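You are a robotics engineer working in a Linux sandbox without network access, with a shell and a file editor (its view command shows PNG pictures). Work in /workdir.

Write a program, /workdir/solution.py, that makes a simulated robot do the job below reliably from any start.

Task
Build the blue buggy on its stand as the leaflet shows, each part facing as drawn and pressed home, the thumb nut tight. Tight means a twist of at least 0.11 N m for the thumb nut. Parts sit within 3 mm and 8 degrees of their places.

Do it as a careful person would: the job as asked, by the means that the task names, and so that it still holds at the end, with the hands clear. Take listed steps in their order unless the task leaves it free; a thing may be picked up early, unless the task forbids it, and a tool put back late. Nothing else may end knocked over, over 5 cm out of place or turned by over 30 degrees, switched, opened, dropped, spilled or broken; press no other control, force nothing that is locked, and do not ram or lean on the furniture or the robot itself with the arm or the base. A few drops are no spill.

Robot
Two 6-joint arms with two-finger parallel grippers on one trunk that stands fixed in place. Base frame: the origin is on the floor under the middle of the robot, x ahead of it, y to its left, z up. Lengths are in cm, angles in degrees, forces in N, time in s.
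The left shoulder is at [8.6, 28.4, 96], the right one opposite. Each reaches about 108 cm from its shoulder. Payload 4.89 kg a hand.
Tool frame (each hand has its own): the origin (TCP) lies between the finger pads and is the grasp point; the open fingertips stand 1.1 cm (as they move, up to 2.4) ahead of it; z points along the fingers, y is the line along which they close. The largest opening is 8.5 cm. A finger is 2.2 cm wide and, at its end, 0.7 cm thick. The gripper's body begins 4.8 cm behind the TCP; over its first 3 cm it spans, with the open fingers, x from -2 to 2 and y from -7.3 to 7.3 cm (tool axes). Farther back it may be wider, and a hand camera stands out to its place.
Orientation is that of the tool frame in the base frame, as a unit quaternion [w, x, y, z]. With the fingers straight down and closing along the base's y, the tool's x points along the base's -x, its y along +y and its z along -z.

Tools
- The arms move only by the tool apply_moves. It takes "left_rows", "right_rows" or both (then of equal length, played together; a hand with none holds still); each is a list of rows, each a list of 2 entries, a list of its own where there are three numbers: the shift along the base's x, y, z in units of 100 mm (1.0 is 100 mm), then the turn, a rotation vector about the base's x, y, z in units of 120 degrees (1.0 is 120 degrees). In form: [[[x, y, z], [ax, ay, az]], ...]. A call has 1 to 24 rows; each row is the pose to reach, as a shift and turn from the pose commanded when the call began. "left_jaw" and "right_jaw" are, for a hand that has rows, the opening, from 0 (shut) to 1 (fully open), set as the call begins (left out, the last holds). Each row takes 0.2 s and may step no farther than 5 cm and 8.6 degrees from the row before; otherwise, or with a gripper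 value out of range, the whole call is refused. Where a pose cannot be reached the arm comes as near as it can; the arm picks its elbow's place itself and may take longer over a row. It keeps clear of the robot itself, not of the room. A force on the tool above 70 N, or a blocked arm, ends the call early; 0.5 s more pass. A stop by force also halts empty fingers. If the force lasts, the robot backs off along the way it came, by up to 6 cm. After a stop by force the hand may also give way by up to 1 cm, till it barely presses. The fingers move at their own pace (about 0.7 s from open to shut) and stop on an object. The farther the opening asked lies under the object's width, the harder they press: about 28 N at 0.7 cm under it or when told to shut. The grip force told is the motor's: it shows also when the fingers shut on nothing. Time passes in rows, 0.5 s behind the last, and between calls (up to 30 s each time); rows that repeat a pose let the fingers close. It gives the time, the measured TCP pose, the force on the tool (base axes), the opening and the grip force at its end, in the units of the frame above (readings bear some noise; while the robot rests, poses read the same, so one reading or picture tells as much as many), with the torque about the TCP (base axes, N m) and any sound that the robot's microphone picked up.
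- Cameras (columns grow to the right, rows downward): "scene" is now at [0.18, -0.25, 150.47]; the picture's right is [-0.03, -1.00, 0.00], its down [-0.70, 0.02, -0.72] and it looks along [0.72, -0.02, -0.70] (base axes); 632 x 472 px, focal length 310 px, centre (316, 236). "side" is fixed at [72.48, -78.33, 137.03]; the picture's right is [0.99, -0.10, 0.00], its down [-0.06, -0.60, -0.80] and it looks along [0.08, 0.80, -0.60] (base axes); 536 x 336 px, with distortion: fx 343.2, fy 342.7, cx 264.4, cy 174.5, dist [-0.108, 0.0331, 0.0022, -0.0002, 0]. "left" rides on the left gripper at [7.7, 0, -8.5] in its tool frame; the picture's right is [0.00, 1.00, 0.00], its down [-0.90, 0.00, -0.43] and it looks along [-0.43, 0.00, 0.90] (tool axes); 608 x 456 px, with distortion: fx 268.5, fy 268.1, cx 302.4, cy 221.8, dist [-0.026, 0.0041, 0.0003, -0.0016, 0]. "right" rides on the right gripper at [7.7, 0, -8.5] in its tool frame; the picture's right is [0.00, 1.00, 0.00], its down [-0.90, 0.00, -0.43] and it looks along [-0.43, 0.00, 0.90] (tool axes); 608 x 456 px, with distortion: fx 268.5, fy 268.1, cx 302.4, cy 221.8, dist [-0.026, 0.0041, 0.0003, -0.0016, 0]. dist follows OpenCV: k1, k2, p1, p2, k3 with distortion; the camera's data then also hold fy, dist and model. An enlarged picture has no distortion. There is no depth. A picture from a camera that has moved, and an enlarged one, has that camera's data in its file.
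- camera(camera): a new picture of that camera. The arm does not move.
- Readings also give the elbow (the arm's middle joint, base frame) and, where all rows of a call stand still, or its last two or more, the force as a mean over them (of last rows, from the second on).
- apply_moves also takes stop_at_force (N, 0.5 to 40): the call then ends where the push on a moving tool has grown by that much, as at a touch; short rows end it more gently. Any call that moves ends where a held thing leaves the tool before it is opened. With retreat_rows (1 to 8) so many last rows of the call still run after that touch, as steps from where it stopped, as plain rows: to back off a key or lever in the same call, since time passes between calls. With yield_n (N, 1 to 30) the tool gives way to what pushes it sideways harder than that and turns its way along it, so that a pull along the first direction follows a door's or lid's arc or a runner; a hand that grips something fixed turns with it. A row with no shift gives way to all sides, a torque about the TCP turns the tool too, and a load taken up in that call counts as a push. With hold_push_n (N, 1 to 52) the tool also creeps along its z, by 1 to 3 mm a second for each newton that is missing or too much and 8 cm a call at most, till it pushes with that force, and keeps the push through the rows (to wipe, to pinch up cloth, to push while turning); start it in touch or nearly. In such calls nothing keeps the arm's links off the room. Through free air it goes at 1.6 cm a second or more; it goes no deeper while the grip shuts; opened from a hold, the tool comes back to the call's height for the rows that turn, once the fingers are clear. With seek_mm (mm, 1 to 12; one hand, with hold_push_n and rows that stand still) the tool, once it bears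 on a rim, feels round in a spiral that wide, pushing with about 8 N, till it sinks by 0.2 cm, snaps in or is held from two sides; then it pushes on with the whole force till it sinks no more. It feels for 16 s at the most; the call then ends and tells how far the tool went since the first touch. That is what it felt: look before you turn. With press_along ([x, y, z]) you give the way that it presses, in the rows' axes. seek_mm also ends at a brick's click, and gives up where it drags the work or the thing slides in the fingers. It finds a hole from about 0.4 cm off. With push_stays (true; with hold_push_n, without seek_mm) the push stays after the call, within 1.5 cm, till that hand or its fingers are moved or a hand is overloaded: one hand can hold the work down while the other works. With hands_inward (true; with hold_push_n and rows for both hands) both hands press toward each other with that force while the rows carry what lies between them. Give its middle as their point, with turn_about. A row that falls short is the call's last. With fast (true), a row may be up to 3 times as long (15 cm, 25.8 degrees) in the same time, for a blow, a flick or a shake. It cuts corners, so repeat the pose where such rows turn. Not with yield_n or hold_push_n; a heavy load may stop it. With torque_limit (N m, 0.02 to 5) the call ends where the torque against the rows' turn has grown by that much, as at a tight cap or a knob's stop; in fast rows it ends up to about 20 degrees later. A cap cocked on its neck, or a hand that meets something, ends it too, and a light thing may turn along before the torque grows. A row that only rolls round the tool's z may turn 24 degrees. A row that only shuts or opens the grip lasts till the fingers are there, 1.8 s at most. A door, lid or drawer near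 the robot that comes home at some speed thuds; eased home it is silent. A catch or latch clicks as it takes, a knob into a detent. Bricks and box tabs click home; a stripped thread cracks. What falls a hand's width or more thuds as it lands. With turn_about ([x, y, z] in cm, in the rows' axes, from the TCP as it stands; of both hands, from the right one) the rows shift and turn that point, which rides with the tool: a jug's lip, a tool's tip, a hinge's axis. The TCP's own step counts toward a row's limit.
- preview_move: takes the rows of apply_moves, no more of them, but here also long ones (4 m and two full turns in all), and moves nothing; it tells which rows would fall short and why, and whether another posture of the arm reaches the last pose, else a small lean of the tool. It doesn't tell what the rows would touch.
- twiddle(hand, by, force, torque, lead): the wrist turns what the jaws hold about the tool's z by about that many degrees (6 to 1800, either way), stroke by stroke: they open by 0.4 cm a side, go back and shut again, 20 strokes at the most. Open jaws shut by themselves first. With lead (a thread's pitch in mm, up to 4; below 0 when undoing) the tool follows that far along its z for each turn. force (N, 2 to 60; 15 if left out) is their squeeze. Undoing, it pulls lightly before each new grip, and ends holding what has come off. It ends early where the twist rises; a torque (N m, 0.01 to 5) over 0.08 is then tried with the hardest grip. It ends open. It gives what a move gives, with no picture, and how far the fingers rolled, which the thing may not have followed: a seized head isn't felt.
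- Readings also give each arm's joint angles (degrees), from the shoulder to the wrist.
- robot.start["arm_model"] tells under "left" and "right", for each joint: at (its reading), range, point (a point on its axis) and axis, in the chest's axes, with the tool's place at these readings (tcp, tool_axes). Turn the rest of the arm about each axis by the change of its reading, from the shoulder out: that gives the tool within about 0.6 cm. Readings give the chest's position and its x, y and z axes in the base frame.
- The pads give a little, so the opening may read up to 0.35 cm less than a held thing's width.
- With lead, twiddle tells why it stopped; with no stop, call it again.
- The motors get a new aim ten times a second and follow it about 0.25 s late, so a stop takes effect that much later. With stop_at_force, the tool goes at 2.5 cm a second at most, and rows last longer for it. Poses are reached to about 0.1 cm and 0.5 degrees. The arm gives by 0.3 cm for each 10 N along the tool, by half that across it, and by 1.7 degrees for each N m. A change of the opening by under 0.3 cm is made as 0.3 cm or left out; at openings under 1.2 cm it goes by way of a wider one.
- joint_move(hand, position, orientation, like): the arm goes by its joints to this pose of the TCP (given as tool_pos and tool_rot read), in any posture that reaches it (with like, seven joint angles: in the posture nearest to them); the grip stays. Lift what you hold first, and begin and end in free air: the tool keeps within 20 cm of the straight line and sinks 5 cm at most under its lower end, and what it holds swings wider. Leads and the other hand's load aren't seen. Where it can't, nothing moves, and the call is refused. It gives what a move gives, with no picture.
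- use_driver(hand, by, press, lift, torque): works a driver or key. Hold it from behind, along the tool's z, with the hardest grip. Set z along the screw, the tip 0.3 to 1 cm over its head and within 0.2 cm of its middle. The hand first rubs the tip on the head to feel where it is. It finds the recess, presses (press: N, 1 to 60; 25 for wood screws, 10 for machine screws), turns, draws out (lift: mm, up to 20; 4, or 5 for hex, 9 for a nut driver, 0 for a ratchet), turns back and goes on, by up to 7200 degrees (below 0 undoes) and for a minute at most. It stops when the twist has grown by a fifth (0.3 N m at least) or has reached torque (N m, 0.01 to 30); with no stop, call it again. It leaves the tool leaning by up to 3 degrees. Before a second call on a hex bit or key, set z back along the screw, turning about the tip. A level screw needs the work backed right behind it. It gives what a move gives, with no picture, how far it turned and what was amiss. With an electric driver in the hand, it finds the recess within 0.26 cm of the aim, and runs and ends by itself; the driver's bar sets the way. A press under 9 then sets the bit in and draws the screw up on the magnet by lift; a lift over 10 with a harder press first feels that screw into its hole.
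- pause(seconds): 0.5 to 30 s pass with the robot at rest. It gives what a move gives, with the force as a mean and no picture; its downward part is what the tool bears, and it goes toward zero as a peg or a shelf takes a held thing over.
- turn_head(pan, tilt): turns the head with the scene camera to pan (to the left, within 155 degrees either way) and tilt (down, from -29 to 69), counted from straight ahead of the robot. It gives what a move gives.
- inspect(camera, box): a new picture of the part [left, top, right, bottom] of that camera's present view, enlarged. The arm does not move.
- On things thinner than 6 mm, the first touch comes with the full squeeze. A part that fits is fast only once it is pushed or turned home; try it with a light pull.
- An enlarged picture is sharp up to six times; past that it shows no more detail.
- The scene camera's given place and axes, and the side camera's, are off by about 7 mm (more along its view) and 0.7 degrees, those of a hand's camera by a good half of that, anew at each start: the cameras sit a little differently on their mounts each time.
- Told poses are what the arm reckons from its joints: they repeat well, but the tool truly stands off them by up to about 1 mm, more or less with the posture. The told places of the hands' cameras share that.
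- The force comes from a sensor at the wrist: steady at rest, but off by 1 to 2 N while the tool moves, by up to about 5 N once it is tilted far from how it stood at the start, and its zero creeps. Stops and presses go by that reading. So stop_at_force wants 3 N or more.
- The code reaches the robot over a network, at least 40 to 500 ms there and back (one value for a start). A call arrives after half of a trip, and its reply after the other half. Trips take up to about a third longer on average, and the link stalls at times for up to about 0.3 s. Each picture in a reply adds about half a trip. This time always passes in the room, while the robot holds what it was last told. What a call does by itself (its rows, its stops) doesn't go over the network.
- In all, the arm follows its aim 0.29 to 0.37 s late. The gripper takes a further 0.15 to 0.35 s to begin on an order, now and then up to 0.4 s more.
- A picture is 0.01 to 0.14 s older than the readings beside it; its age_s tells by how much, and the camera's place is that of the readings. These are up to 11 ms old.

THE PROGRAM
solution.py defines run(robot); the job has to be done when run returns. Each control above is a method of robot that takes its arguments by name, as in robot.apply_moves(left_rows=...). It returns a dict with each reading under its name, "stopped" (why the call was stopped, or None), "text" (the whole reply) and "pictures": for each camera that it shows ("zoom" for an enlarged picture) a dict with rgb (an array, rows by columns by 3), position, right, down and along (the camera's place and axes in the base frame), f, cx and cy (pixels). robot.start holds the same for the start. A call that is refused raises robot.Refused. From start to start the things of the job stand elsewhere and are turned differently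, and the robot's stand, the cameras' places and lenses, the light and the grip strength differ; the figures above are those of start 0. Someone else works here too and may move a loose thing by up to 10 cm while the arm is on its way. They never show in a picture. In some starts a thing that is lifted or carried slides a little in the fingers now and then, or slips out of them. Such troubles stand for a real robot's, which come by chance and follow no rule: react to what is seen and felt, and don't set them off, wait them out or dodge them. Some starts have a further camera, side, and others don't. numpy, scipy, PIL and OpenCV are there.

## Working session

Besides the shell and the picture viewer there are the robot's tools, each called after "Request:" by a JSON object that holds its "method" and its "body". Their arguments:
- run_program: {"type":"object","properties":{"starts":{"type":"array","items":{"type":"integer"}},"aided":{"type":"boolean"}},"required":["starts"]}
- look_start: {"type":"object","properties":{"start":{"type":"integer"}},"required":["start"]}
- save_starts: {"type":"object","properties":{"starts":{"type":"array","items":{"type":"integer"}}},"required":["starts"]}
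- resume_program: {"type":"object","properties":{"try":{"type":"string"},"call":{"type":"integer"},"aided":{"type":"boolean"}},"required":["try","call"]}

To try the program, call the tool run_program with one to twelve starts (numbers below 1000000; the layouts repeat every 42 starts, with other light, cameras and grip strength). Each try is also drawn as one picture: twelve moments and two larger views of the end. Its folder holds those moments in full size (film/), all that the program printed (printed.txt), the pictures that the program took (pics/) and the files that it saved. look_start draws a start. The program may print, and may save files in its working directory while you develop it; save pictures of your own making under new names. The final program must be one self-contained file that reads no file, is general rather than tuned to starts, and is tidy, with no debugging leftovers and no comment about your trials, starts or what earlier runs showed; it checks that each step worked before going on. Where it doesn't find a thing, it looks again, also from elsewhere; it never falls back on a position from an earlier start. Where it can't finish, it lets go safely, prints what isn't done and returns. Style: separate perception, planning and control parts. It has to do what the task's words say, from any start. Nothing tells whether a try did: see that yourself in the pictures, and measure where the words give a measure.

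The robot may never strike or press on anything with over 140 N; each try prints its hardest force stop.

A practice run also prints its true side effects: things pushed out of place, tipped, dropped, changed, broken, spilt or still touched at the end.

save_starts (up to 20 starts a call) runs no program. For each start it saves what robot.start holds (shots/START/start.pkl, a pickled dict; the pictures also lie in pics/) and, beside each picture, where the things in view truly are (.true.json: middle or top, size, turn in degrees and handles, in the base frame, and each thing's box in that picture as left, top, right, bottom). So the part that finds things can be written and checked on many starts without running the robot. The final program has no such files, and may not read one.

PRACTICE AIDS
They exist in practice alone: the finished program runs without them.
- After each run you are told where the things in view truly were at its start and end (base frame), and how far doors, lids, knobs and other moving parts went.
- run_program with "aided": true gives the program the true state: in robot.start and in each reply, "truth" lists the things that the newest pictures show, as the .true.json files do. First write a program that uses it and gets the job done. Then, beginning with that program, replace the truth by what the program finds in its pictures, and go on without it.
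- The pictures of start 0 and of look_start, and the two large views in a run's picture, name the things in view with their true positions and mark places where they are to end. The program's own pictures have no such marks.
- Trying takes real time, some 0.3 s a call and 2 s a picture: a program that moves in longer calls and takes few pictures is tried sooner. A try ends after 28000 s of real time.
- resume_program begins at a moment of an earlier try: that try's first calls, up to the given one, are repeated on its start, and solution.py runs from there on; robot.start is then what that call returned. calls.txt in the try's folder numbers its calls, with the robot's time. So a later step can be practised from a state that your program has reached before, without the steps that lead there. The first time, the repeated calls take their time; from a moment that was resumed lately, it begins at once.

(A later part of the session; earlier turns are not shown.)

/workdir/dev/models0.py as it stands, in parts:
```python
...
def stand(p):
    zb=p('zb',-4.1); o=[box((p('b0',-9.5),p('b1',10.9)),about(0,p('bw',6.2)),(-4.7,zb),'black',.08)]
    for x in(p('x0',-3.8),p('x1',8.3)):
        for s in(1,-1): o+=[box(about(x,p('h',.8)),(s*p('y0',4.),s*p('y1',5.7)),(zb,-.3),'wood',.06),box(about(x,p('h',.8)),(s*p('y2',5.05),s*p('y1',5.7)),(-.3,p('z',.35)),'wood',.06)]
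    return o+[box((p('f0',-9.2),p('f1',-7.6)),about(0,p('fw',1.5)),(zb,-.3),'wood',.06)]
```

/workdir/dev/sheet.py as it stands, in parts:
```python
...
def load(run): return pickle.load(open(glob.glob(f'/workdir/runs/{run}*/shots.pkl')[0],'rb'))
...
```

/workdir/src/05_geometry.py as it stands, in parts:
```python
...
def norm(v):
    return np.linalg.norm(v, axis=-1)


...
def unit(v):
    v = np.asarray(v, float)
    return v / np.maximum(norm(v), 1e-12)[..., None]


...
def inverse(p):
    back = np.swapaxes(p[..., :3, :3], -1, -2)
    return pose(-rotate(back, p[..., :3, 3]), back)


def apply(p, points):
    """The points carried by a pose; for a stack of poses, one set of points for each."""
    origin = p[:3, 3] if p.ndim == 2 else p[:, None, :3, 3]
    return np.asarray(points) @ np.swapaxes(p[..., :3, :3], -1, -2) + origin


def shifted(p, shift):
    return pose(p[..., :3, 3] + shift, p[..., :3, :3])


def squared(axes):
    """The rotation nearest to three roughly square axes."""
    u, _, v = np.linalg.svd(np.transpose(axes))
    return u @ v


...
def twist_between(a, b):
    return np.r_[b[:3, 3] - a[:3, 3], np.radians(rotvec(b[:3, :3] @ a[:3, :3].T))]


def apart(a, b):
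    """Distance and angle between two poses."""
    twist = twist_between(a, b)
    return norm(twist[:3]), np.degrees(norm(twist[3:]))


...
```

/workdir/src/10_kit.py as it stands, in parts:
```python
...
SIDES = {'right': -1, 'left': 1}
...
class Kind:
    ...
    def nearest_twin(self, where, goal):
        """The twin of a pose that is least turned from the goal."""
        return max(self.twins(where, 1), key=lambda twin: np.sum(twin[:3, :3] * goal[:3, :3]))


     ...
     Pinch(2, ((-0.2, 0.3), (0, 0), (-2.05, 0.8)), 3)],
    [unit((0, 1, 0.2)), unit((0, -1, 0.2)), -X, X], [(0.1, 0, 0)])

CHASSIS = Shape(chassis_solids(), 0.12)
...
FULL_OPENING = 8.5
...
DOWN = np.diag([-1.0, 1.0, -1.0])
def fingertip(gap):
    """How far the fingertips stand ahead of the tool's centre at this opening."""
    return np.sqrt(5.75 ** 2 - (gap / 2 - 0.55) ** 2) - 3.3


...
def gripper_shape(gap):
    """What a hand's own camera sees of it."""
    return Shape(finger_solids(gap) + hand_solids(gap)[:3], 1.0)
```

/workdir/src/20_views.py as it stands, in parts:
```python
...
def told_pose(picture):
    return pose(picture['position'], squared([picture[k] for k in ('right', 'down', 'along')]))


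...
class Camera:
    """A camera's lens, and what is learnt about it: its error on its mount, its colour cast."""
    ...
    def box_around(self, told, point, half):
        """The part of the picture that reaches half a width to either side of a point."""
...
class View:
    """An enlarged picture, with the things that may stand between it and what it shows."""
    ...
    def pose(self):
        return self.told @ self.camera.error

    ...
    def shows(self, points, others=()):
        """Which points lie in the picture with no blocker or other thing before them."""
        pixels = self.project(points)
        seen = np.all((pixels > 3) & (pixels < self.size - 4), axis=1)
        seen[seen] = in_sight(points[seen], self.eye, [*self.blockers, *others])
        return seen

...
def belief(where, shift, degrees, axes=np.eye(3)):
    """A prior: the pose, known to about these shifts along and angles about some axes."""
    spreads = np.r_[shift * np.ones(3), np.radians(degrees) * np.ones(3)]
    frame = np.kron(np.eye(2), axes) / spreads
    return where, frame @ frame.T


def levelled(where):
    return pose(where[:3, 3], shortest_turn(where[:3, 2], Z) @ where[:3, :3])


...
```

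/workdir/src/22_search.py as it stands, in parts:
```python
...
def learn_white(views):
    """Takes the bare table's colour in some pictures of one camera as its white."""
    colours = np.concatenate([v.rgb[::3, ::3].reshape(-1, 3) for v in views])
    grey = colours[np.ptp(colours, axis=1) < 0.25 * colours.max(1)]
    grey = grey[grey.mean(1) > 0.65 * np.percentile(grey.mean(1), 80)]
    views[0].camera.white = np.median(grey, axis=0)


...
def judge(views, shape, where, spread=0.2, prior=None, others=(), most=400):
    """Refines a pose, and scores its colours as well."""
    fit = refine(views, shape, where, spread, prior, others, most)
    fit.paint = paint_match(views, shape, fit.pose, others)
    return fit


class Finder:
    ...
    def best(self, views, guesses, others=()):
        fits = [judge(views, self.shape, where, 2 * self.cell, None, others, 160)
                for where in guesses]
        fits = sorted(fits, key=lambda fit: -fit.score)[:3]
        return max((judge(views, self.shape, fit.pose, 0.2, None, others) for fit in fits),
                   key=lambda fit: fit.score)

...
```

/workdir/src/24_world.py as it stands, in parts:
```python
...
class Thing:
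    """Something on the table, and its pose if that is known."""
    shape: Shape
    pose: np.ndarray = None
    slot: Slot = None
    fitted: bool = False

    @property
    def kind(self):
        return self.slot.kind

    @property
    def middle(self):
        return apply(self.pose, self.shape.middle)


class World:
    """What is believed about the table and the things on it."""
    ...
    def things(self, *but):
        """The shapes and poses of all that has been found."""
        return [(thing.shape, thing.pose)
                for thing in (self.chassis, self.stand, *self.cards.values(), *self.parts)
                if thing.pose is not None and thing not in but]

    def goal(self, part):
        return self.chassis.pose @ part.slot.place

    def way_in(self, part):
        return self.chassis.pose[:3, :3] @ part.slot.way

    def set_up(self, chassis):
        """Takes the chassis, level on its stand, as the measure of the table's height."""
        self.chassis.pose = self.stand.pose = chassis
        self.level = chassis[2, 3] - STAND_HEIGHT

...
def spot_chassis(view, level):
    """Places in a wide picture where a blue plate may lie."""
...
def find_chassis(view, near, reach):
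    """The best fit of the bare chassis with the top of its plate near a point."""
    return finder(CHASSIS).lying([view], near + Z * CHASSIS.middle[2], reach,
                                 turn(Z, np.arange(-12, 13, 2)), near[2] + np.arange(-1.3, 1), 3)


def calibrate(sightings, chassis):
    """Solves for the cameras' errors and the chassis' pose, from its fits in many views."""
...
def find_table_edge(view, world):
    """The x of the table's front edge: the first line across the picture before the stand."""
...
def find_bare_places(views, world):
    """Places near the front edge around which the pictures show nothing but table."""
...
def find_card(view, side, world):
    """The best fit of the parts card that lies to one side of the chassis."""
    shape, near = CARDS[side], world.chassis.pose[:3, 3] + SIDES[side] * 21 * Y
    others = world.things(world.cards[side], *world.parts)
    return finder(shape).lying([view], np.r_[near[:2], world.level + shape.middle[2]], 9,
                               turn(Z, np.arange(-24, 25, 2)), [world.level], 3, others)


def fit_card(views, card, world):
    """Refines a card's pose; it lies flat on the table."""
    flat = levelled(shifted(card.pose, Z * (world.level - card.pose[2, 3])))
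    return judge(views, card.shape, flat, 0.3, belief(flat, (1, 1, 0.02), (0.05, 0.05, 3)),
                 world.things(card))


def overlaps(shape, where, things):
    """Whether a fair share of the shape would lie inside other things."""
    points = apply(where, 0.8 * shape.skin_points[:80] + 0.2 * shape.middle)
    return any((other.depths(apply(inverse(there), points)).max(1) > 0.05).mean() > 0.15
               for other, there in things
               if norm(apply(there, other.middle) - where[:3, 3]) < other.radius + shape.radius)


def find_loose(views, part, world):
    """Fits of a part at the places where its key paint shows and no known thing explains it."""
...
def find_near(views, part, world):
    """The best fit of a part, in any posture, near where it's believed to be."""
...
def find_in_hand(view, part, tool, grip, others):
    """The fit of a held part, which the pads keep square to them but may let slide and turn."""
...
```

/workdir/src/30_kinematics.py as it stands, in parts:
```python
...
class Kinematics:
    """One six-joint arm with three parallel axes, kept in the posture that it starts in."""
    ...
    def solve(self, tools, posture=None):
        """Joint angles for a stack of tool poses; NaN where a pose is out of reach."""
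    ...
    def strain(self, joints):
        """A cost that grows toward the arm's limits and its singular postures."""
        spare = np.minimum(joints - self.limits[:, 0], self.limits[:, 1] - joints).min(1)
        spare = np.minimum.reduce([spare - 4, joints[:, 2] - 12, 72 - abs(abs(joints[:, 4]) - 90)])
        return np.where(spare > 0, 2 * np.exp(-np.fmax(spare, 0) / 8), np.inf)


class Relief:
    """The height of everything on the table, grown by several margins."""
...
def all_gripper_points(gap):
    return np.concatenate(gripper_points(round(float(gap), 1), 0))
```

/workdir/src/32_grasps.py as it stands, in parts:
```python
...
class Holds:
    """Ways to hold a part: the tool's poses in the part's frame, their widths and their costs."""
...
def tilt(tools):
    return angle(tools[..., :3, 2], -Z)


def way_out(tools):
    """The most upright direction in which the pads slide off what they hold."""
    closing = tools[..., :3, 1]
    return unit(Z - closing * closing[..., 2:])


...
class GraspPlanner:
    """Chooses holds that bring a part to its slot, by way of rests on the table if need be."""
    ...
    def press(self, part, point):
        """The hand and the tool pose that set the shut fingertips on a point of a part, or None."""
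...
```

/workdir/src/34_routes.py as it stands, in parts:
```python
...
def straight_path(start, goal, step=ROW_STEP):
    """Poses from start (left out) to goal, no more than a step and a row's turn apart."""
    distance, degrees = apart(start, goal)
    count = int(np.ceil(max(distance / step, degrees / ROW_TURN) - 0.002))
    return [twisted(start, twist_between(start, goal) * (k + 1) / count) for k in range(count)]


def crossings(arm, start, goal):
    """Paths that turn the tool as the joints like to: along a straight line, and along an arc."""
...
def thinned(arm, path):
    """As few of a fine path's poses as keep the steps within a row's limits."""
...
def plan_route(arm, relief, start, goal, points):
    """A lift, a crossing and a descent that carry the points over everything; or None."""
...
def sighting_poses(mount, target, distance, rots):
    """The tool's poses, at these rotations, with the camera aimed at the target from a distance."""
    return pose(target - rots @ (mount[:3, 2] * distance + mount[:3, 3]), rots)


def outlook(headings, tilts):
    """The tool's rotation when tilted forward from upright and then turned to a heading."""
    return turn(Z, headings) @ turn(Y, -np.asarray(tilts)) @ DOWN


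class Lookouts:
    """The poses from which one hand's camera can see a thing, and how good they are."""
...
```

```bash
cd /workdir && python3 - <<'EOF'
def sub(path, old, new):
    s=open(path).read(); assert s.count(old)==1,(path,old,s.count(old)); open(path,'w').write(s.replace(old,new))
sub('src/10_kit.py','[unit((0, 1, 0.2)), unit((0, -1, 0.2)), -X, X]','[Y, -Y, -X, X]')
EOF
cat > src/40_control.py <<'EOF'


# ======================================================================================
# Control
# ======================================================================================

class Setback(Exception):
    """A step didn't go as planned."""


class Link:
    """The robot's controls, and its newest readings."""

    def __init__(self, robot):
        self.robot, self.readings = robot, dict(robot.start)

    def call(self, control, **arguments):
        try:
            reply = getattr(self.robot, control)(**arguments)
        except self.robot.Refused as refusal:
            raise Setback(f'{control} was refused: {refusal}') from refusal
        self.readings.update(reply)
        return reply

    def enlarge(self, name, box):
        return self.call('inspect', camera=name, box=box)['pictures']['zoom']


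class Head:
    """The scene camera."""

    def __init__(self, link):
        self.link, self.camera = link, Camera(link.readings['pictures']['scene'])
        self.told = None

    def face(self, pan, tilt):
        """Turns the head and takes in all that it sees."""
        self.link.call('turn_head', pan=pan, tilt=tilt)
        view = View(self.link.call('camera', camera='scene')['pictures']['scene'], self.camera)
        self.told = view.told
        return view

    def look(self, point, half):
        box = self.camera.box_around(self.told, point, half)
        return View(self.link.enlarge('scene', box), self.camera)


class Hand:
    """One arm with its gripper and camera."""

    def __init__(self, link, side):
        start = link.readings
        chest = pose(start['chest position'], squared(start['chest axes']))
        self.link, self.side = link, side
        self.arm = Kinematics(start['arm_model'][side], chest)
        self.camera = Camera(start['pictures'][side])
        self.pose = self._told_pose()
        self.mount = inverse(self.pose) @ told_pose(start['pictures'][side])
        self.parking = pose((52, 48 * SIDES[side], 106), DOWN)
        self.load = self.grip = None

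    def _told_pose(self):
        w, *vector = self.link.readings[f'{self.side}_tool_rot']
        return pose(self.link.readings[f'{self.side}_tool_pos'],
                    Rotation.from_quat([*vector, w]).as_matrix())

    @property
    def gap(self):
        return float(np.clip(self.link.readings[f'{self.side}_finger_gap'], 0, FULL_OPENING))

    def _act(self, control, **arguments):
        reply = self.link.call(control, **arguments)
        self.pose = self._told_pose()
        return reply

    def _play(self, poses, gap=None, **options):
        twists = [twist_between(self.pose, p) for p in poses]
        options[f'{self.side}_rows'] = [[list(t[:3] / 10), list(np.degrees(t[3:]) / 120)]
                                        for t in twists]
        if gap is not None:
            options[f'{self.side}_jaw'] = float(min(gap / FULL_OPENING, 1))
        return self._act('apply_moves', **options)

    def follow(self, path, gap=None):
        """Moves through free air."""
        while path:
            count = sum(1 for _ in itertools.takewhile(lambda p: apart(self.pose, p)[1] < 90, path[:24]))
            reply = self._play(path[:count], gap)
            distance, degrees = apart(self.pose, path[count - 1])
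            if reply['stopped'] or distance > 0.7 or degrees > 2:
                raise Setback(f'the {self.side} arm fell short ({reply["stopped"]})')
            path, gap = path[count:], None

    def glide(self, goal):
        self.follow(straight_path(self.pose, goal, 0.8))

    def feel(self, goal, force=5, step=0.4):
        """Moves slowly, till it meets something; gives the distance that is left."""
        path = straight_path(self.pose, goal, step)
        while path:
            if self._play(path[:24], stop_at_force=force)['stopped']:
                break
            path = path[24:]
        return apart(self.pose, goal)[0]

    def set_gap(self, gap):
        self._play([self.pose], gap)

    def push(self, way, force, seek=None):
        """Presses along a way; with seek (mm), it first feels round for an opening."""
        options = {'seek_mm': seek} if seek else {}
        return self._play([self.pose] * (2 if seek else 14), hold_push_n=force,
                          press_along=list(way), **options)

    def screw(self, degrees, lead, torque):
        return self._act('twiddle', hand=self.side, by=degrees, force=20, torque=torque, lead=lead)

    def look(self, point, half):
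        box = self.camera.box_around(self.pose @ self.mount, point, half)
        view = View(self.link.enlarge(self.side, box), self.camera)
        self.pose = view.told @ inverse(self.mount)
        view.blockers.append((gripper_shape(round(self.gap, 1)), self.pose))
        return view

    def outline(self, gap):
        """Points on the hand, at its present opening and at another, and on its load."""
        points = [all_gripper_points(self.gap), all_gripper_points(self.gap if gap is None else gap)]
        if self.load:
            points.append(apply(self.grip, self.load.shape.skin_points[:300]))
        return np.concatenate(points)


class Arms:
    """Moves the two hands about, one at a time, with the other one parked."""

    def __init__(self, link, world):
        self.world = world
        self.hands = {side: Hand(link, side) for side in SIDES}

    def park(self, hand):
        if apart(hand.pose, hand.parking)[0] < 1:
            return
        if self.world.edge is None:
            hand.follow(thinned(hand.arm, next(crossings(hand.arm, hand.pose, hand.parking))))
        else:
            self._go(hand, hand.parking, None if hand.load else FULL_OPENING)

    def park_both(self):
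        for hand in self.hands.values():
            self.park(hand)

    def travel(self, hand, goal, gap=None):
        for other in self.hands.values():
            if other is not hand:
                self.park(other)
        self._go(hand, goal, gap)

    def _go(self, hand, goal, gap):
        legs = plan_route(hand.arm, Relief(self.world, hand.load), hand.pose, goal, hand.outline(gap))
        if legs is None:
            raise Setback(f'the {hand.side} arm has no way to go')
        lift, crossing, descent = legs
        hand.follow(lift)
        hand.follow(crossing, gap)
        if gap is not None and abs(hand.gap - gap) > 0.35:
            hand.set_gap(gap)
        hand.follow(descent)
EOF
cat > src/50_scout.py <<'EOF'


# ======================================================================================
# The job
# ======================================================================================

class Scout:
    """Takes the cameras round to find the chassis, the cards and the parts."""

    HEAD_ANGLES = ((0, 42), (20, 42), (-20, 42), (0, 55), (0, 30))
    CALIBRATION_OUTLOOKS = ((100, 15), (30, 35), (10, 0), (-50, 20))

    def __init__(self, link, world, arms):
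        self.world, self.arms, self.head = world, arms, Head(link)
        self.overview = []

    def survey(self):
        world = self.world
        self.arms.park_both()
        front, fit = self._spot_chassis()
        world.set_up(levelled(fit.pose))
        world.edge = find_table_edge(front, world)
        sightings = [(front, fit)]
        for hand in self.arms.hands.values():
            sightings += self._calibration_round(hand)
        world.set_up(levelled(calibrate(sightings, world.chassis.pose)))
        world.edge = find_table_edge(front, world)
        self.overview = self._overlook()
        world.bare_places = find_bare_places(self.overview, world)
        for side in SIDES:
            self._find_card(side)
        for side in reversed(SIDES):
            parts = [part for part in world.parts if part.slot.side == side]
            for part in sorted(parts, key=lambda p: (p.slot.holder is None, -p.shape.radius)):
                self.locate(part)

    def _spot_chassis(self):
        for angles in self.HEAD_ANGLES:
            wide = self.head.face(*angles)
            ahead = np.array([80, 0, self.world.level])
            learn_white([self.head.look(ahead, 30)])
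            for near in spot_chassis(wide, self.world.level):
                view = self.head.look(near - 2 * Z, 22)
                fit = find_chassis(view, near, 4)
                if fit.good:
                    return view, fit
        raise Setback("the chassis isn't to be seen")

    def _calibration_round(self, hand):
        """Fits of the chassis in views from several sides."""
        target, views = apply(self.world.chassis.pose, -X), []
        for heading, lean in self.CALIBRATION_OUTLOOKS:
            tool = sighting_poses(hand.mount, target, 28, outlook(-SIDES[hand.side] * heading, lean))
            if np.isfinite(hand.arm.strain(hand.arm.solve(tool[None]))[0]):
                self.arms.travel(hand, tool, FULL_OPENING)
                views.append(hand.look(target, 11))
        learn_white(views)
        fits = [(view, find_chassis(view, self.world.chassis.pose[:3, 3], 2)) for view in views]
        fits = [(view, fit) for view, fit in fits if fit.good]
        if len(fits) < 2:
            raise Setback(f"the {hand.side} camera doesn't make out the chassis")
        return fits

    def _overlook(self):
        """The scene camera's views of the table to the right and to the left of the stand."""
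        self.arms.park_both()
        middle = self.world.chassis.pose[:3, 3] - 3 * Z
        return [self.head.look(middle + 23 * sign * Y, 27) for sign in SIDES.values()]

    def _find_card(self, side):
        world, card = self.world, self.world.cards[side]
        card.pose = find_card(self.overview[list(SIDES).index(side)], side, world).pose
        views = self.look_round(self.arms.hands[side], card, 2, 34, 17)
        fit = fit_card(views, card, world)
        if not fit.good:
            fit = max((find_card(view, side, world) for view in views), key=lambda f: f.score)
            card.pose = fit.pose
            fit = fit_card(views, card, world)
        card.pose = fit.pose
        self.overview += views
        for part in world.parts:
            if part.slot.side == side and part.slot.holder is not None:
                part.pose = card.pose @ part.slot.holder

    def nearest_hand(self, point):
        """The hand on that side of the robot; near the middle, the one that is already out."""
        return max(self.arms.hands.values(), key=lambda hand: SIDES[hand.side] * point[1] +
                   24 * (apart(hand.pose, hand.parking)[0] > 1))

    def look_round(self, hand, thing, count, distance, half, earlier=(), facing=None):
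        """Pictures of a thing from several sides."""
        lookouts = Lookouts(hand.arm, hand.mount, Relief(self.world), thing,
                            self.world.things(thing), distance)
        if not len(lookouts.tools):
            raise Setback(f"the {hand.side} camera can't be brought there")
        views = list(earlier)
        for _ in range(count):
            tool = lookouts.best(hand.pose, [view.eye for view in views], facing)
            self.arms.travel(hand, tool, FULL_OPENING)
            views.append(hand.look(thing.middle, half))
        return views

    def look_closely(self, part):
        """Measures a part's pose, if it lies about where it's believed to."""
        hand, half = self.nearest_hand(part.middle), max(part.shape.radius + 2, 4.5)
        views = self.look_round(hand, part, 2, 23, half)
        fit = find_near(views, part, self.world)
        top = fit.pose[:3, 2]
        unread = part.kind.lookalikes and all(unit(v.eye - part.middle) @ top < 0.25 for v in views)
        if fit.score > 0.75 and (unread or not fit.good):
            part.pose = fit.pose
            views = self.look_round(hand, part, 1, 23, half, views, top if unread else None)
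            fit = find_near(views, part, self.world)
        found = fit.good and not overlaps(part.shape, fit.pose, self.world.things(part))
        part.pose = fit.pose if found else None
        return found

    def _sweep(self, side):
        """A hand camera's views of the table and the chassis on its side."""
        hand, views = self.arms.hands[side], []
        for x, y, heading in ((-8, 8, 60), (8, 8, 60), (12, 26, 20), (-8, 30, 0)):
            target = apply(self.world.chassis.pose, (x, SIDES[side] * y, -3))
            tool = sighting_poses(hand.mount, target, 33, outlook(-SIDES[side] * heading, 5))
            if np.isfinite(hand.arm.strain(hand.arm.solve(tool[None]))[0]):
                self.arms.travel(hand, tool, FULL_OPENING)
                views.append(hand.look(target, 18))
        return views

    def locate(self, part):
        """Finds a loose part: where it's believed to be, else wherever its like shows."""
        if part.pose is not None and self.look_closely(part):
            return
        side, tried = part.slot.side, []
        other = next(s for s in SIDES if s != side)
        for take_views in (lambda: self.overview, self._overlook, partial(self._sweep, side),
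                           partial(self._sweep, other)):
            fits = find_loose(take_views(), part, self.world)
            fits.sort(key=lambda fit: -fit.score - 0.5 * (
                SIDES[side] * (fit.pose[1, 3] - self.world.chassis.pose[1, 3]) > 0))
            for fit in [f for f in fits if all(apart(f.pose, t)[0] > 1.5 for t in tried)][:3]:
                tried.append(fit.pose)
                part.pose = fit.pose
                if self.look_closely(part):
                    return
        raise Setback(f"the {part.slot.name} isn't to be found")
EOF
cat > src/52_build.py <<'EOF'


class Builder:
    """Puts the parts on, one after the other, and checks each of them."""

    ATTEMPTS = 12
    CLEARANCE = 3.5
    NUT_TORQUE = 0.17

    def __init__(self, robot):
        link, self.world = Link(robot), World()
        self.arms = Arms(link, self.world)
        self.scout = Scout(link, self.world, self.arms)
        self.planner = GraspPlanner(self.world, {s: h.arm for s, h in self.arms.hands.items()})

    def install(self, part):
        for _ in range(self.ATTEMPTS):
            try:
                self._advance(part)
            except Setback as setback:
                print(f'{part.slot.name}: {setback}')
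                self.let_go()
                part.doubtful = True
            if part.fitted:
                return
        raise Setback(f"the {part.slot.name} couldn't be put on")

    def _advance(self, part):
        """Takes the part one stage on: to a rest on the table, or into its slot."""
        if part.doubtful:
            self.scout.locate(part)
            part.doubtful = False
        hand, hold = self._pick(part)
        place = self.planner.place(hand.side, part, hold)
        if place is None:
            raise Setback('it sits badly in the fingers')
        into_slot, where = place
        if into_slot:
            self._insert(hand, part, inverse(self.world.chassis.pose) @ where)
            self._check(hand, part)
        else:
            self._lay_down(hand, where)

    def _pick(self, part):
        pick = self.planner.pick(part)
        if pick is None:
            raise Setback("the fingers can't get at it")
        hand, part.pose = self.arms.hands[pick.side], pick.twin
        tool = part.pose @ pick.hold.poses
        out = way_out(tool)
        self.arms.travel(hand, shifted(tool, self.CLEARANCE * out), pick.opening)
        view = hand.look(part.middle, part.shape.radius + 1.5)
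        fit = judge([view], part.shape, part.pose, 0.3, belief(part.pose, 0.1, 2),
                    self.world.things(part))
        if not fit.good:
            raise Setback("it isn't where it was")
        part.pose, tool = fit.pose, fit.pose @ pick.hold.poses
        self.planner.failures.append(tool)
        hand.glide(shifted(tool, 2.4 * out))
        if hand.feel(tool) > 0.2:
            raise Setback('the fingers met something on their way down')
        hand.set_gap(0)
        if not -0.45 < hand.gap - pick.hold.widths < 0.25:
            hand.set_gap(pick.opening)
            raise Setback('the fingers shut on something of another width')
        hand.load, hand.grip, hand.taken_from = part, inverse(pick.hold.poses), tool
        hand.glide(shifted(tool, self.CLEARANCE * out))
        self._see_load(hand, hand.look(apply(hand.pose @ hand.grip, part.shape.middle),
                                       part.shape.radius + 1))
        self.planner.failures.pop()
        return hand, Holds(inverse(hand.grip)[None], *np.c_[[pick.hold.widths, pick.hold.costs]])

    def _see_load(self, hand, view):
        """Measures how the part sits in the fingers."""
        part = hand.load
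        fit = find_in_hand(view, part, hand.pose, hand.grip, self.world.things(part))
        if not fit.good or hand.gap < 0.5:
            raise Setback("it doesn't show in the fingers")
        hand.grip, part.pose = inverse(hand.pose) @ fit.pose, fit.pose

    def _release(self, hand):
        part, hand.load = hand.load, None
        part.pose = hand.pose @ hand.grip
        hand.set_gap(hand.gap + 2 * SWEEP + 0.2)
        hand.glide(shifted(hand.pose, self.CLEARANCE * way_out(hand.pose)))

    def _lay_down(self, hand, where):
        part = hand.load
        self.arms.travel(hand, shifted(where, 2 * Z) @ inverse(hand.grip))
        self._see_load(hand, hand.look(apply(hand.pose @ hand.grip, part.shape.middle),
                                       part.shape.radius + 1))
        hand.glide(shifted(where, Z) @ inverse(hand.grip))
        hand.feel(where @ inverse(hand.grip), 3, 0.15)
        self._release(hand)
        part.doubtful = True

    def _sight(self, hand, place):
        """The held part's pose on the chassis, from one picture of both."""
        part, world = hand.load, self.world
        view = hand.look(apply(world.chassis.pose @ place, part.shape.middle), part.shape.radius + 3.5)
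        self._see_load(hand, view)
        chassis = judge([view], CHASSIS, world.chassis.pose, 0.2,
                        belief(world.chassis.pose, 0.1, 0.3), world.things(world.chassis), 1200)
        if chassis.edges < 0.35:
            raise Setback("the chassis isn't where it was")
        return chassis.pose

    def _insert(self, hand, part, place):
        slot, way = part.slot, self.world.way_in(part)

        def tool_at(chassis, short):
            return shifted(chassis @ place, -way * short) @ inverse(hand.grip)

        self.arms.travel(hand, tool_at(self.world.chassis.pose, slot.depth + 0.8))
        for attempt in range(4):
            chassis = self._sight(hand, place)
            if apart(hand.pose, tool_at(chassis, slot.depth + 0.8))[0] > 0.25:
                hand.glide(tool_at(chassis, slot.depth + 0.8))
                chassis = self._sight(hand, place)
            hand.glide(tool_at(chassis, slot.depth + 0.5))
            hand.feel(tool_at(chassis, slot.depth + 0.1), 4, 0.15)
            hand.push(way, slot.push, seek=2 + attempt)
            if slot.lead:
                return self._tighten(hand, part)
            chassis = self._sight(hand, place)
            short, aside, _ = misfit(part, chassis, part.pose)
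            if short < 0.5 * slot.depth and aside < 0.2:
                return self._release(hand)
            hand.glide(shifted(hand.pose, -way * (slot.depth + 0.8 - min(short, slot.depth))))
        self.planner.failures.append(hand.pose)
        raise Setback("it doesn't go in")

    def _tighten(self, hand, part):
        hand.load = None
        for _ in range(6):
            reply = hand.screw(1800, part.slot.lead, self.NUT_TORQUE)
            if reply['stopped']:
                break
        part.pose = self.world.goal(part)
        hand.glide(shifted(hand.pose, self.CLEARANCE * Z))

    def _check(self, hand, part):
        world = self.world
        for attempt in range(3):
            views = self.scout.look_round(hand, part, 2, 23, part.shape.radius + 3.5)
            chassis = judge(views, CHASSIS, world.chassis.pose, 0.2,
                            belief(world.chassis.pose, 0.2, 0.5), world.things(world.chassis), 1200)
            fit = judge(views, part.shape, part.pose, 0.3, belief(part.pose, 0.5, 10), world.things(part))
            part.pose = fit.pose
            short, aside, degrees = misfit(part, chassis.pose, fit.pose)
            print(part.slot.name, 'check', short, aside, degrees, fit.edges, fit.paint)
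            if not fit.good or aside > 0.3 or short > part.slot.depth:
                raise Setback("it isn't in its place")
            if short < 0.3 and degrees < 5:
                part.fitted = True
                return
            self._press(part)
        raise Setback("it doesn't go home")

    def _press(self, part):
        way = self.world.way_in(part)
        for point in part.kind.press_points:
            plan = self.planner.press(part, point)
            if plan is not None:
                hand, tool = self.arms.hands[plan[0]], plan[1]
                self.arms.travel(hand, shifted(tool, -1.2 * way), 0)
                hand.feel(shifted(tool, -0.2 * way))
                hand.push(way, 35)
                hand.glide(shifted(tool, -1.2 * way))

    def let_go(self):
        """Empties the hands, laying down what they hold, and lifts them clear."""
        for hand in self.arms.hands.values():
            if hand.load and hand.gap > 0.5:
                self.arms.travel(hand, shifted(hand.taken_from, self.CLEARANCE * way_out(hand.taken_from)))
                hand.feel(hand.taken_from, 3)
                self._release(hand)
            hand.load = None


def misfit(part, chassis, where):
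    """How far a part stands short of its place, how far aside, and by what angle it's turned."""
    place = part.slot.place
    local = part.kind.nearest_twin(inverse(chassis) @ where, place)
    offset = apply(place, part.shape.middle) - apply(local, part.shape.middle)
    return offset @ part.slot.way, norm(np.cross(offset, part.slot.way)), apart(local, place)[1]


def run(robot):
    builder = Builder(robot)
    try:
        builder.scout.survey()
        for part in builder.world.parts:
            builder.install(part)
    except Setback as setback:
        print(f'Stopped: {setback}')
    builder.arms.park_both()
EOF
python3 - <<'EOF'
def sub(path, old, new):
    s=open(path).read(); assert s.count(old)==1,(path,old,s.count(old)); open(path,'w').write(s.replace(old,new))
sub('/workdir/src/24_world.py','    fitted: bool = False\n','    doubtful: bool = False\n    fitted: bool = False\n')
sub('/workdir/src/40_control.py','self.load = self.grip = None','self.load = self.grip = self.taken_from = None')
EOF
cat runs/009_start0/calls.txt | head -20; cat runs/009_start0/printed.txt | head
```

```text
1 2.6 s apply_moves
2 5.8 s apply_moves
3 7.0 s turn_head
4 7.2 s camera
5 7.5 s inspect
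6 7.8 s inspect
7 8.1 s inspect
8 13.0 s apply_moves
9 15.5 s apply_moves
10 16.5 s apply_moves
11 16.7 s inspect
12 21.6 s apply_moves
13 24.6 s apply_moves
14 25.7 s apply_moves
15 25.9 s inspect
16 30.9 s apply_moves
17 32.5 s apply_moves
18 33.6 s apply_moves
19 33.7 s inspect
20 37.9 s apply_moves
real 329.1353871822357 55
```

```bash
cd /workdir && cat > dev/trailer.py <<'EOF'


# ---------------- development trailer ----------------
import pickle, time, traceback, base64, zlib, sys
np.set_printoptions(precision=2, suppress=True, linewidth=200)
DEV = dict(n=FIRST_CALL, looks=[], builder=None, log=open('log.txt', 'w'), t0=time.time(), truth=None)
def log(*a):
    DEV['log'].write(' '.join(f'{x:.2f}' if isinstance(x, float) else str(x) for x in a) + '\n'); DEV['log'].flush()
_print = print
def print(*a):
    log('PRINT', *a); _print(f"[{DEV['n']}]", *[f'{x:.2f}' if isinstance(x, float) else x for x in a])
_call = Link.call
def call(self, control, **k):
    DEV['n'] += 1
    r = _call(self, control, **k)
    if r.get('truth'): DEV['truth'] = r['truth']
    side = k.get('hand') or ('left' if 'left_rows' in k else 'right' if 'right_rows' in k else None)
    opts = {a: (len(b) if a.endswith('rows') else np.round(b, 2).tolist() if not isinstance(b, str) else b) for a, b in k.items()}
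    s = f"#{DEV['n']} {r.get('clock')} {control} {opts}"
    if side: s += f" -> {r[side + '_tool_pos']} F{r[side + '_ft_force']} gap {r[side + '_finger_gap']}"
    known = ('clock', 'left_', 'right_', 'chest', 'head pan', 'truth')
    extra = [l for l in r['text'].split('\n') if l.strip() and not l.startswith(known)]
    log(s, 'STOPPED ' + str(r['stopped']) if r['stopped'] else '', ' | '.join(extra)[:600] if control not in ('inspect', 'camera') else '')
    return r
Link.call = call
def snapshot():
    b = DEV['builder']; w = b.world
    return dict(chassis=w.chassis.pose, stand=w.stand.pose, cards={s: c.pose for s, c in w.cards.items()}, level=w.level, edge=w.edge, bare=w.bare_places,
                parts=[(p.pose, p.fitted, p.doubtful) for p in w.parts], head=(b.scout.head.told, b.scout.head.camera.error, b.scout.head.camera.white),
                hands={s: (h.camera.error, h.camera.white, h.mount) for s, h in b.arms.hands.items()}, start=DEV['start'])
def wrap_look(cls):
    f = cls.look
    def look(self, point, half):
        v = f(self, point, half); v.n = DEV['n']
        DEV['looks'].append(dict(n=v.n, side=getattr(self, 'side', 'scene'), told=v.told, focal=v.focal, centre=v.centre, gap=getattr(self, 'gap', None), tool=getattr(self, 'pose', None),
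                                 grip=getattr(self, 'grip', None), load=self.load.slot.name if getattr(self, 'load', None) else None, state=snapshot(), truth=DEV['truth']))
        return v
    cls.look = look
wrap_look(Hand); wrap_look(Head)
FITS = []
_judge = judge
def shape_name(shape):
    return next((s.name.split()[-1] for s in SLOTS if s.kind.shape is shape), 'chassis' if shape is CHASSIS else 'card')
def note(label, views, shape, fit, before=None):
    FITS.append(([v.n for v in views if hasattr(v, 'n')], shape_name(shape), label, fit.pose))
    d = '' if before is None else twist_between(before, fit.pose) * [1, 1, 1, 57.3, 57.3, 57.3]
    log('   FIT', label, shape_name(shape), FITS[-1][0], f'e{fit.edges:.2f} p{fit.paint:.2f} n{fit.seen}', apply(fit.pose, shape.middle), 'up', fit.pose[2, :3], d)
def judge(views, shape, where, *a, **k):
    fit = _judge(views, shape, where, *a, **k)
    caller = sys._getframe(1)
    if 'self' in caller.f_locals and isinstance(caller.f_locals['self'], (Builder, Scout)): note(caller.f_code.co_name, views, shape, fit, where)
    return fit
def wrap_fit(name, get):
    f = globals()[name]
    def g(*a):
        views, shape, before = get(*a); fit = f(*a); note(name, views, shape, fit, before); return fit
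    globals()[name] = g
wrap_fit('find_near', lambda v, p, w: (v, p.shape, p.pose))
wrap_fit('fit_card', lambda v, p, w: (v, p.shape, p.pose))
wrap_fit('find_chassis', lambda v, *a: ([v], CHASSIS, None))
wrap_fit('find_in_hand', lambda v, p, t, g, o: ([v], p.shape, t @ g))
_misfit = misfit
def misfit(part, chassis, where):
    r = _misfit(part, chassis, where); local = part.kind.nearest_twin(inverse(chassis) @ where, part.slot.place)
    log('   MISFIT', part.slot.name, np.array(r), twist_between(part.slot.place, local) * [1, 1, 1, 57.3, 57.3, 57.3]); return r
_pick = GraspPlanner.pick
def pick(self, part):
    k = _pick(self, part)
    log('   PICK', part.slot.name, k and f'{k.side} cost {k.cost:.1f} hold {k.hold.costs:.1f} w {k.hold.widths:.2f} open {k.opening:.1f} tilt {tilt(k.twin @ k.hold.poses):.0f} at {k.hold.poses[:3, 3]}'); return k
GraspPlanner.pick = pick
_place = GraspPlanner.place
def place(self, side, part, hold):
    r = _place(self, side, part, hold)
    log('   PLACE', r and f'slot={r[0]} {r[1][:3, 3]} up {r[1][2, :3]} tilt {tilt(r[1] @ hold.poses[0]):.0f}'); return r
GraspPlanner.place = place
_locate = Scout.locate
def locate(self, part):
    log('== locate', part.slot.name); return _locate(self, part)
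Scout.locate = locate
_install = Builder.install
def install(self, part):
    if part.fitted: return
    pickle.dump(snapshot(), open(f"state_{DEV['n']}.pkl", 'wb'))
    if STOP_AT and part.slot.name == STOP_AT: raise Setback('dev stop')
    log('===== install', part.slot.name, 'from call', DEV['n'], 'real', int(time.time() - DEV['t0'])); _install(self, part)
Builder.install = install
_init = Builder.__init__
def init(self, robot):
    state = STATE and pickle.loads(zlib.decompress(base64.b64decode(STATE)))
    if state:
        class Resumed:
            start = {**state['start'], **{k: v for k, v in robot.start.items() if k != 'pictures'}}
            def __getattr__(s, n): return getattr(robot, n)
        for p in Resumed.start['pictures'].values(): p['rgb'] = np.zeros(p['shape'])
        _init(self, Resumed()); w = self.world
        w.chassis.pose, w.stand.pose, w.level, w.edge, w.bare_places = (state[k] for k in ('chassis', 'stand', 'level', 'edge', 'bare'))
        for s, c in w.cards.items(): c.pose = state['cards'][s]
        for p, v in zip(w.parts, state['parts']): p.pose, p.fitted, p.doubtful = v
        h = self.scout.head; h.told, h.camera.error, h.camera.white = state['head']
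        for s, h in self.arms.hands.items(): h.camera.error, h.camera.white, h.mount = state['hands'][s]
        self.scout.survey = lambda: None
    else: _init(self, robot)
    st = state['start'] if state else robot.start
    DEV['start'] = {**{k: st[k] for k in ('arm_model', 'chest position', 'chest axes')},
                    'pictures': {n: {**{k: v for k, v in p.items() if k != 'rgb'}, 'shape': p['rgb'].shape} for n, p in st['pictures'].items()}}
    DEV['builder'] = self
Builder.__init__ = init
_run = run
def run(robot):
    try: (EXPERIMENT or _run)(robot)
    except Exception: print(traceback.format_exc()[-900:])
    pickle.dump((DEV['looks'], FITS), open('looks.pkl', 'wb'))
    _print('calls', DEV['n'], 'pictures', len(DEV['looks']), 'real', int(time.time() - DEV['t0']))
EOF
cat > dev/build.py <<'EOF'
"""build.py [final] [state=path] [stop=name] [exp=file]"""
import sys,glob,base64,zlib
a=dict((x.split('=',1)+[''])[:2] for x in sys.argv[1:])
s=''.join(open(f).read() for f in sorted(glob.glob('/workdir/src/*.py')))
if 'final' not in a:
    st=base64.b64encode(zlib.compress(open(a['state'],'rb').read())).decode() if 'state' in a else None
    n=int(a['state'].split('_')[-1][:-4]) if st else 0
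    s+=f'\nSTATE = {st!r}\nFIRST_CALL = {n}\nSTOP_AT = {a.get("stop")!r}\nEXPERIMENT = None\n'
    if 'exp' in a: s+=open(a['exp']).read()
    s+=open('/workdir/dev/trailer.py').read()
compile(s,'solution.py','exec'); open('/workdir/solution.py','w').write(s); print(len(s.split('\n')),'lines')
EOF
cat > dev/x_tip.py <<'EOF'
def EXPERIMENT(robot):
    b = Builder(robot); b.arms.park_both()
    for side, y in (('right', -8), ('left', 8)):
        h = b.arms.hands[side]
        for gap in (0, 4, 8.5) if side == 'right' else (0,):
            top = pose((63.5, y, 74 + fingertip(gap) + 0.3), DOWN)
            h.follow(straight_path(h.pose, shifted(top, 12 * Z)), gap); h.follow(straight_path(h.pose, top, 2))
            h.feel(shifted(top, -1.6 * Z), 3, 0.08); out = []
            for k in range(3):
                r = h._play([h.pose] * 3); out.append((r[side + '_tool_pos'][2], r[side + '_ft_force'][2]))
                h._play([shifted(h.pose, 0.07 * Z)])
            print(side, gap, h.gap, fingertip(h.gap), out)
            h.follow(straight_path(h.pose, shifted(top, 12 * Z)))
        h.follow(straight_path(h.pose, h.parking))
    print(r['text'])
EOF
python3 dev/build.py exp=dev/x_tip.py
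```

```text
2380 lines
```

Request:
{"method": "run_program", "body": {"starts": [4]}}

```text
start 4: the program ran to its end; ended at 72 s after 44 calls; force stops 0; side effects: none; picture: runs/011_start4/film.png
truly, at the start (base frame, cm): gear motor middle [85.2, 20.5, 75.7], turned 173.0 degrees; gear motor middle [85.9, -30.9, 75.7], turned 3.0 degrees; motor clamp middle [70.1, 18.4, 75.8], turned -91.0 degrees; buggy wheel middle [85.2, 10.1, 77.4], turned 4.0 degrees; head lamp middle [89.4, 24.4, 75.3], turned 170.0 degrees; buggy wheel middle [86.0, -20.5, 77.4], turned 4.0 degrees; head lamp middle [75.1, -13.5, 74.7], turned 14.0 degrees; thumb nut middle [66.4, -20.4, 75.0], turned 23.0 degrees; orange battery pack middle [78.5, -20.2, 76.0], turned -90.0 degrees; kit controller middle [77.5, 19.8, 76.2], turned -91.0 degrees; driver shield middle [79.2, -40.0, 75.1], turned 167.0 degrees; distance sensor middle [76.9, 10.3, 76.6], turned -91.0 degrees; plug-in receiver middle [65.9, -35.0, 74.7], turned 130.0 degrees; chassis parts card middle [78.2, 14.7, 75.1], turned -91.0 degrees; power parts card middle [79.0, -25.0, 74.8], turned -90.0 degrees; buggy chassis middle [78.3, -5.0, 79.8], turned -90.0 degrees
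truly, at the end (base frame, cm): gear motor middle [85.2, 20.5, 75.7], turned 173.0 degrees; gear motor middle [85.9, -30.9, 75.7], turned 3.0 degrees; motor clamp middle [70.1, 18.4, 75.8], turned -91.0 degrees; buggy wheel middle [85.2, 10.1, 77.4], turned 4.0 degrees; head lamp middle [89.4, 24.4, 75.3], turned 170.0 degrees; buggy wheel middle [86.0, -20.5, 77.4], turned 4.0 degrees; head lamp middle [75.1, -13.5, 74.7], turned 14.0 degrees; thumb nut middle [66.4, -20.4, 75.0], turned 23.0 degrees; orange battery pack middle [78.5, -20.2, 76.0], turned -90.0 degrees; kit controller middle [77.5, 19.8, 76.2], turned -91.0 degrees; driver shield middle [79.2, -40.0, 75.1], turned 167.0 degrees; distance sensor middle [76.9, 10.3, 76.6], turned -91.0 degrees; plug-in receiver middle [65.9, -35.0, 74.7], turned 130.0 degrees
[11] right 0 0.00 2.42 [(76.34, 0.9), (76.46, -0.2), (76.46, -0.2)]
[21] right 4 3.99 2.27 [(76.19, 0.4), (76.25, -0.1), (76.36, -0.6)]
[31] right 8.50 8.50 1.10 [(75.03, 0.7), (75.15, 0.1), (75.15, 0.2)]
[42] left 0 0.00 2.42 [(76.39, 0.4), (76.39, 0.5), (76.5, 0.2)]
[44] clock: 66.5
left_tool_pos: [63.45, 8.05, 76.5]
left_tool_rot: [0.001, 0.0, 1.0, -0.002]
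left_ft_force: [0.0, 0.1, 0.2]
left_mean force: [-0.09, 0.04, 0.19]
left_moment: [-0.02, -0.01, 0.0]
left_finger_gap: 0.0
left_grasp_force: 26.4
left_joint angles: [18.9, 40.4, 0.0, 94.5, 135.1, 89.9, 19.0]
left_elbow: [31.8, 32.4, 128.4]
right_tool_pos: [51.98, -47.92, 105.98]
right_tool_rot: [0.0, -0.002, 1.0, -0.001]
right_ft_force: [-0.3, 0.9, 0.0]
right_mean force: [-0.33, 0.86, 0.08]
right_moment: [-0.11, -0.03, 0.01]
right_finger_gap: 8.52
right_grasp_force: 0.0
right_joint angles: [-24.1, -5.4, 0.0, 107.3, 102.0, 90.1, -24.3]
right_elbow: [2.61, -39.69, 138.28]
left joints allow a turn about the tool's z of: [190.0, -150.0]
chest position: [0.01, -0.01, 96.0]
chest axes: [[1.0, 0.0, 0.0], [0.0, 1.0, 0.0], [0.0, 0.0, 1.0]]
head pan, tilt: [-6.5, 44.2]
calls 44 pictures 0 real 93
```

```bash
cd /workdir && sed -n 1,14p runs/011_start4/log.txt | cut -c1-420; python3 dev/build.py
```

```text
#1 2.2 apply_moves {'right_rows': 7} -> [52.0, -47.99, 106.06] F[0.5, 0.8, -0.2] gap 8.52  right joints allow a turn about the tool's z of: [200.0, -150.0]
#2 4.5 apply_moves {'left_rows': 8} -> [51.97, 48.05, 105.97] F[-0.5, -0.1, -0.2] gap 8.52  left joints allow a turn about the tool's z of: [150.0, -200.0]
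#3 7.9 apply_moves {'right_rows': 12, 'right_jaw': 0.0} -> [63.49, -7.99, 88.63] F[-0.8, 0.0, -0.1] gap 0.0  right joints allow a turn about the tool's z of: [150.0, -190.0]
#4 9.8 apply_moves {'right_rows': 6} -> [63.55, -7.97, 76.78] F[0.3, 0.3, 1.2] gap 0.0  right joints allow a turn about the tool's z of: [150.0, -190.0]
#5 12.3 apply_moves {'stop_at_force': 3, 'right_rows': 21} -> [63.54, -7.99, 76.34] F[0.1, 0.9, 1.3] gap 0.0 STOPPED stopped in row 9 (right hand): the force on the tool changed by as much as was asked; the commanded pose now lies on the row's line, as far along as the tool got right joints allow a turn about the tool's z of: [150.0, -190.0] | stopped in row 9 (right hand): the force on the tool changed by as much as
#6 13.7 apply_moves {'right_rows': 3} -> [63.54, -7.99, 76.34] F[-0.1, 0.6, 0.9] gap 0.0  right joints allow a turn about the tool's z of: [150.0, -190.0]
#7 14.6 apply_moves {'right_rows': 1} -> [63.55, -7.98, 76.46] F[0.0, 0.8, 0.0] gap 0.0  right joints allow a turn about the tool's z of: [150.0, -190.0]
#8 16.0 apply_moves {'right_rows': 3} -> [63.55, -7.99, 76.46] F[-0.1, 0.6, -0.2] gap 0.0  right joints allow a turn about the tool's z of: [150.0, -190.0]
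#9 17.0 apply_moves {'right_rows': 1} -> [63.55, -7.99, 76.46] F[0.0, 0.6, -0.3] gap 0.0  right joints allow a turn about the tool's z of: [150.0, -190.0]
#10 18.3 apply_moves {'right_rows': 3} -> [63.55, -7.98, 76.46] F[-0.2, 0.8, -0.2] gap 0.0  right joints allow a turn about the tool's z of: [150.0, -190.0]
#11 19.3 apply_moves {'right_rows': 1} -> [63.53, -7.99, 76.52] F[0.4, 0.9, -0.2] gap 0.0  right joints allow a turn about the tool's z of: [150.0, -190.0]
PRINT right 0 0.00 2.42 [(76.34, 0.9), (76.46, -0.2), (76.46, -0.2)]
#12 20.9 apply_moves {'right_rows': 4} -> [63.45, -7.99, 88.78] F[-0.1, 0.1, 0.0] gap 0.0  right joints allow a turn about the tool's z of: [150.0, -190.0]
#13 22.5 apply_moves {'right_rows': 1, 'right_jaw': 0.47} -> [63.52, -8.03, 88.56] F[0.0, 1.0, 0.5] gap 3.99  right joints allow a turn about the tool's z of: [150.0, -190.0]
2365 lines
```

Request:
{"method": "run_program", "body": {"starts": [4]}}

```text
start 4: the program ran to its end; ended at 789 s after 321 calls; force stops 0; side effects: kit stand was pushed out of place; picture: runs/012_start4/film.png
truly, at the start (base frame, cm): gear motor middle [85.2, 20.5, 75.7], turned 173.0 degrees; gear motor middle [85.9, -30.9, 75.7], turned 3.0 degrees; motor clamp middle [70.1, 18.4, 75.8], turned -91.0 degrees; buggy wheel middle [85.2, 10.1, 77.4], turned 4.0 degrees; head lamp middle [89.4, 24.4, 75.3], turned 170.0 degrees; buggy wheel middle [86.0, -20.5, 77.4], turned 4.0 degrees; head lamp middle [75.1, -13.5, 74.7], turned 14.0 degrees; thumb nut middle [66.4, -20.4, 75.0], turned 23.0 degrees; orange battery pack middle [78.5, -20.2, 76.0], turned -90.0 degrees; kit controller middle [77.5, 19.8, 76.2], turned -91.0 degrees; driver shield middle [79.2, -40.0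, 75.1], turned 167.0 degrees; distance sensor middle [76.9, 10.3, 76.6], turned -91.0 degrees; plug-in receiver middle [65.9, -35.0, 74.7], turned 130.0 degrees; chassis parts card middle [78.2, 14.7, 75.1], turned -91.0 degrees; power parts card middle [79.0, -25.0, 74.8], turned -90.0 degrees; buggy chassis middle [78.3, -5.0, 79.8], turned -90.0 degrees
truly, at the end (base frame, cm): gear motor middle [86.5, -4.4, 78.0], turned -21.0 degrees; gear motor middle [83.7, -12.8, 77.9], turned 161.0 degrees; motor clamp middle [86.5, -9.0, 79.0], turned -108.0 degrees; buggy wheel middle [84.8, 13.6, 77.4], turned 11.0 degrees; head lamp middle [87.1, 28.4, 75.3], turned 179.0 degrees; buggy wheel middle [86.0, -24.1, 76.1], turned 89.0 degrees; head lamp middle [75.1, -13.5, 74.7], turned 14.0 degrees; thumb nut middle [86.9, -9.2, 80.1], turned 27.0 degrees; orange battery pack middle [78.5, -20.4, 76.0], turned -91.0 degrees; kit controller middle [76.1, 22.1, 76.2], turned -83.0 degrees; driver shield middle [79.2, -40.0, 75.1], turned 167.0 degrees; distance sensor middle [76.5, 12.6, 76.6], turned -83.0 degrees; plug-in receiver middle [65.8, -35.0, 74.7], turned 129.0 degrees
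[137] right motor check -0.01 0.04 0.60 0.81 0.72
[160] left motor check -0.01 0.06 0.69 0.82 0.70
[181] motor clamp check -0.01 0.05 1.22 0.86 0.78
[205] thumb nut check 0.05 0.02 0.47 0.82 0.73
[220] right wheel: the chassis isn't where it was
[269] right wheel: the fingers can't get at it
[274] right wheel: the fingers can't get at it
[279] right wheel: the fingers can't get at it
[284] right wheel: the fingers can't get at it
[289] right wheel: the fingers can't get at it
[294] right wheel: the fingers can't get at it
[299] right wheel: the fingers can't get at it
[304] right wheel: the fingers can't get at it
[309] right wheel: the fingers can't get at it
[314] right wheel: the fingers can't get at it
[319] right wheel: the fingers can't get at it
[319] Stopped: the right wheel couldn't be put on
calls 321 pictures 110 real 1258
```

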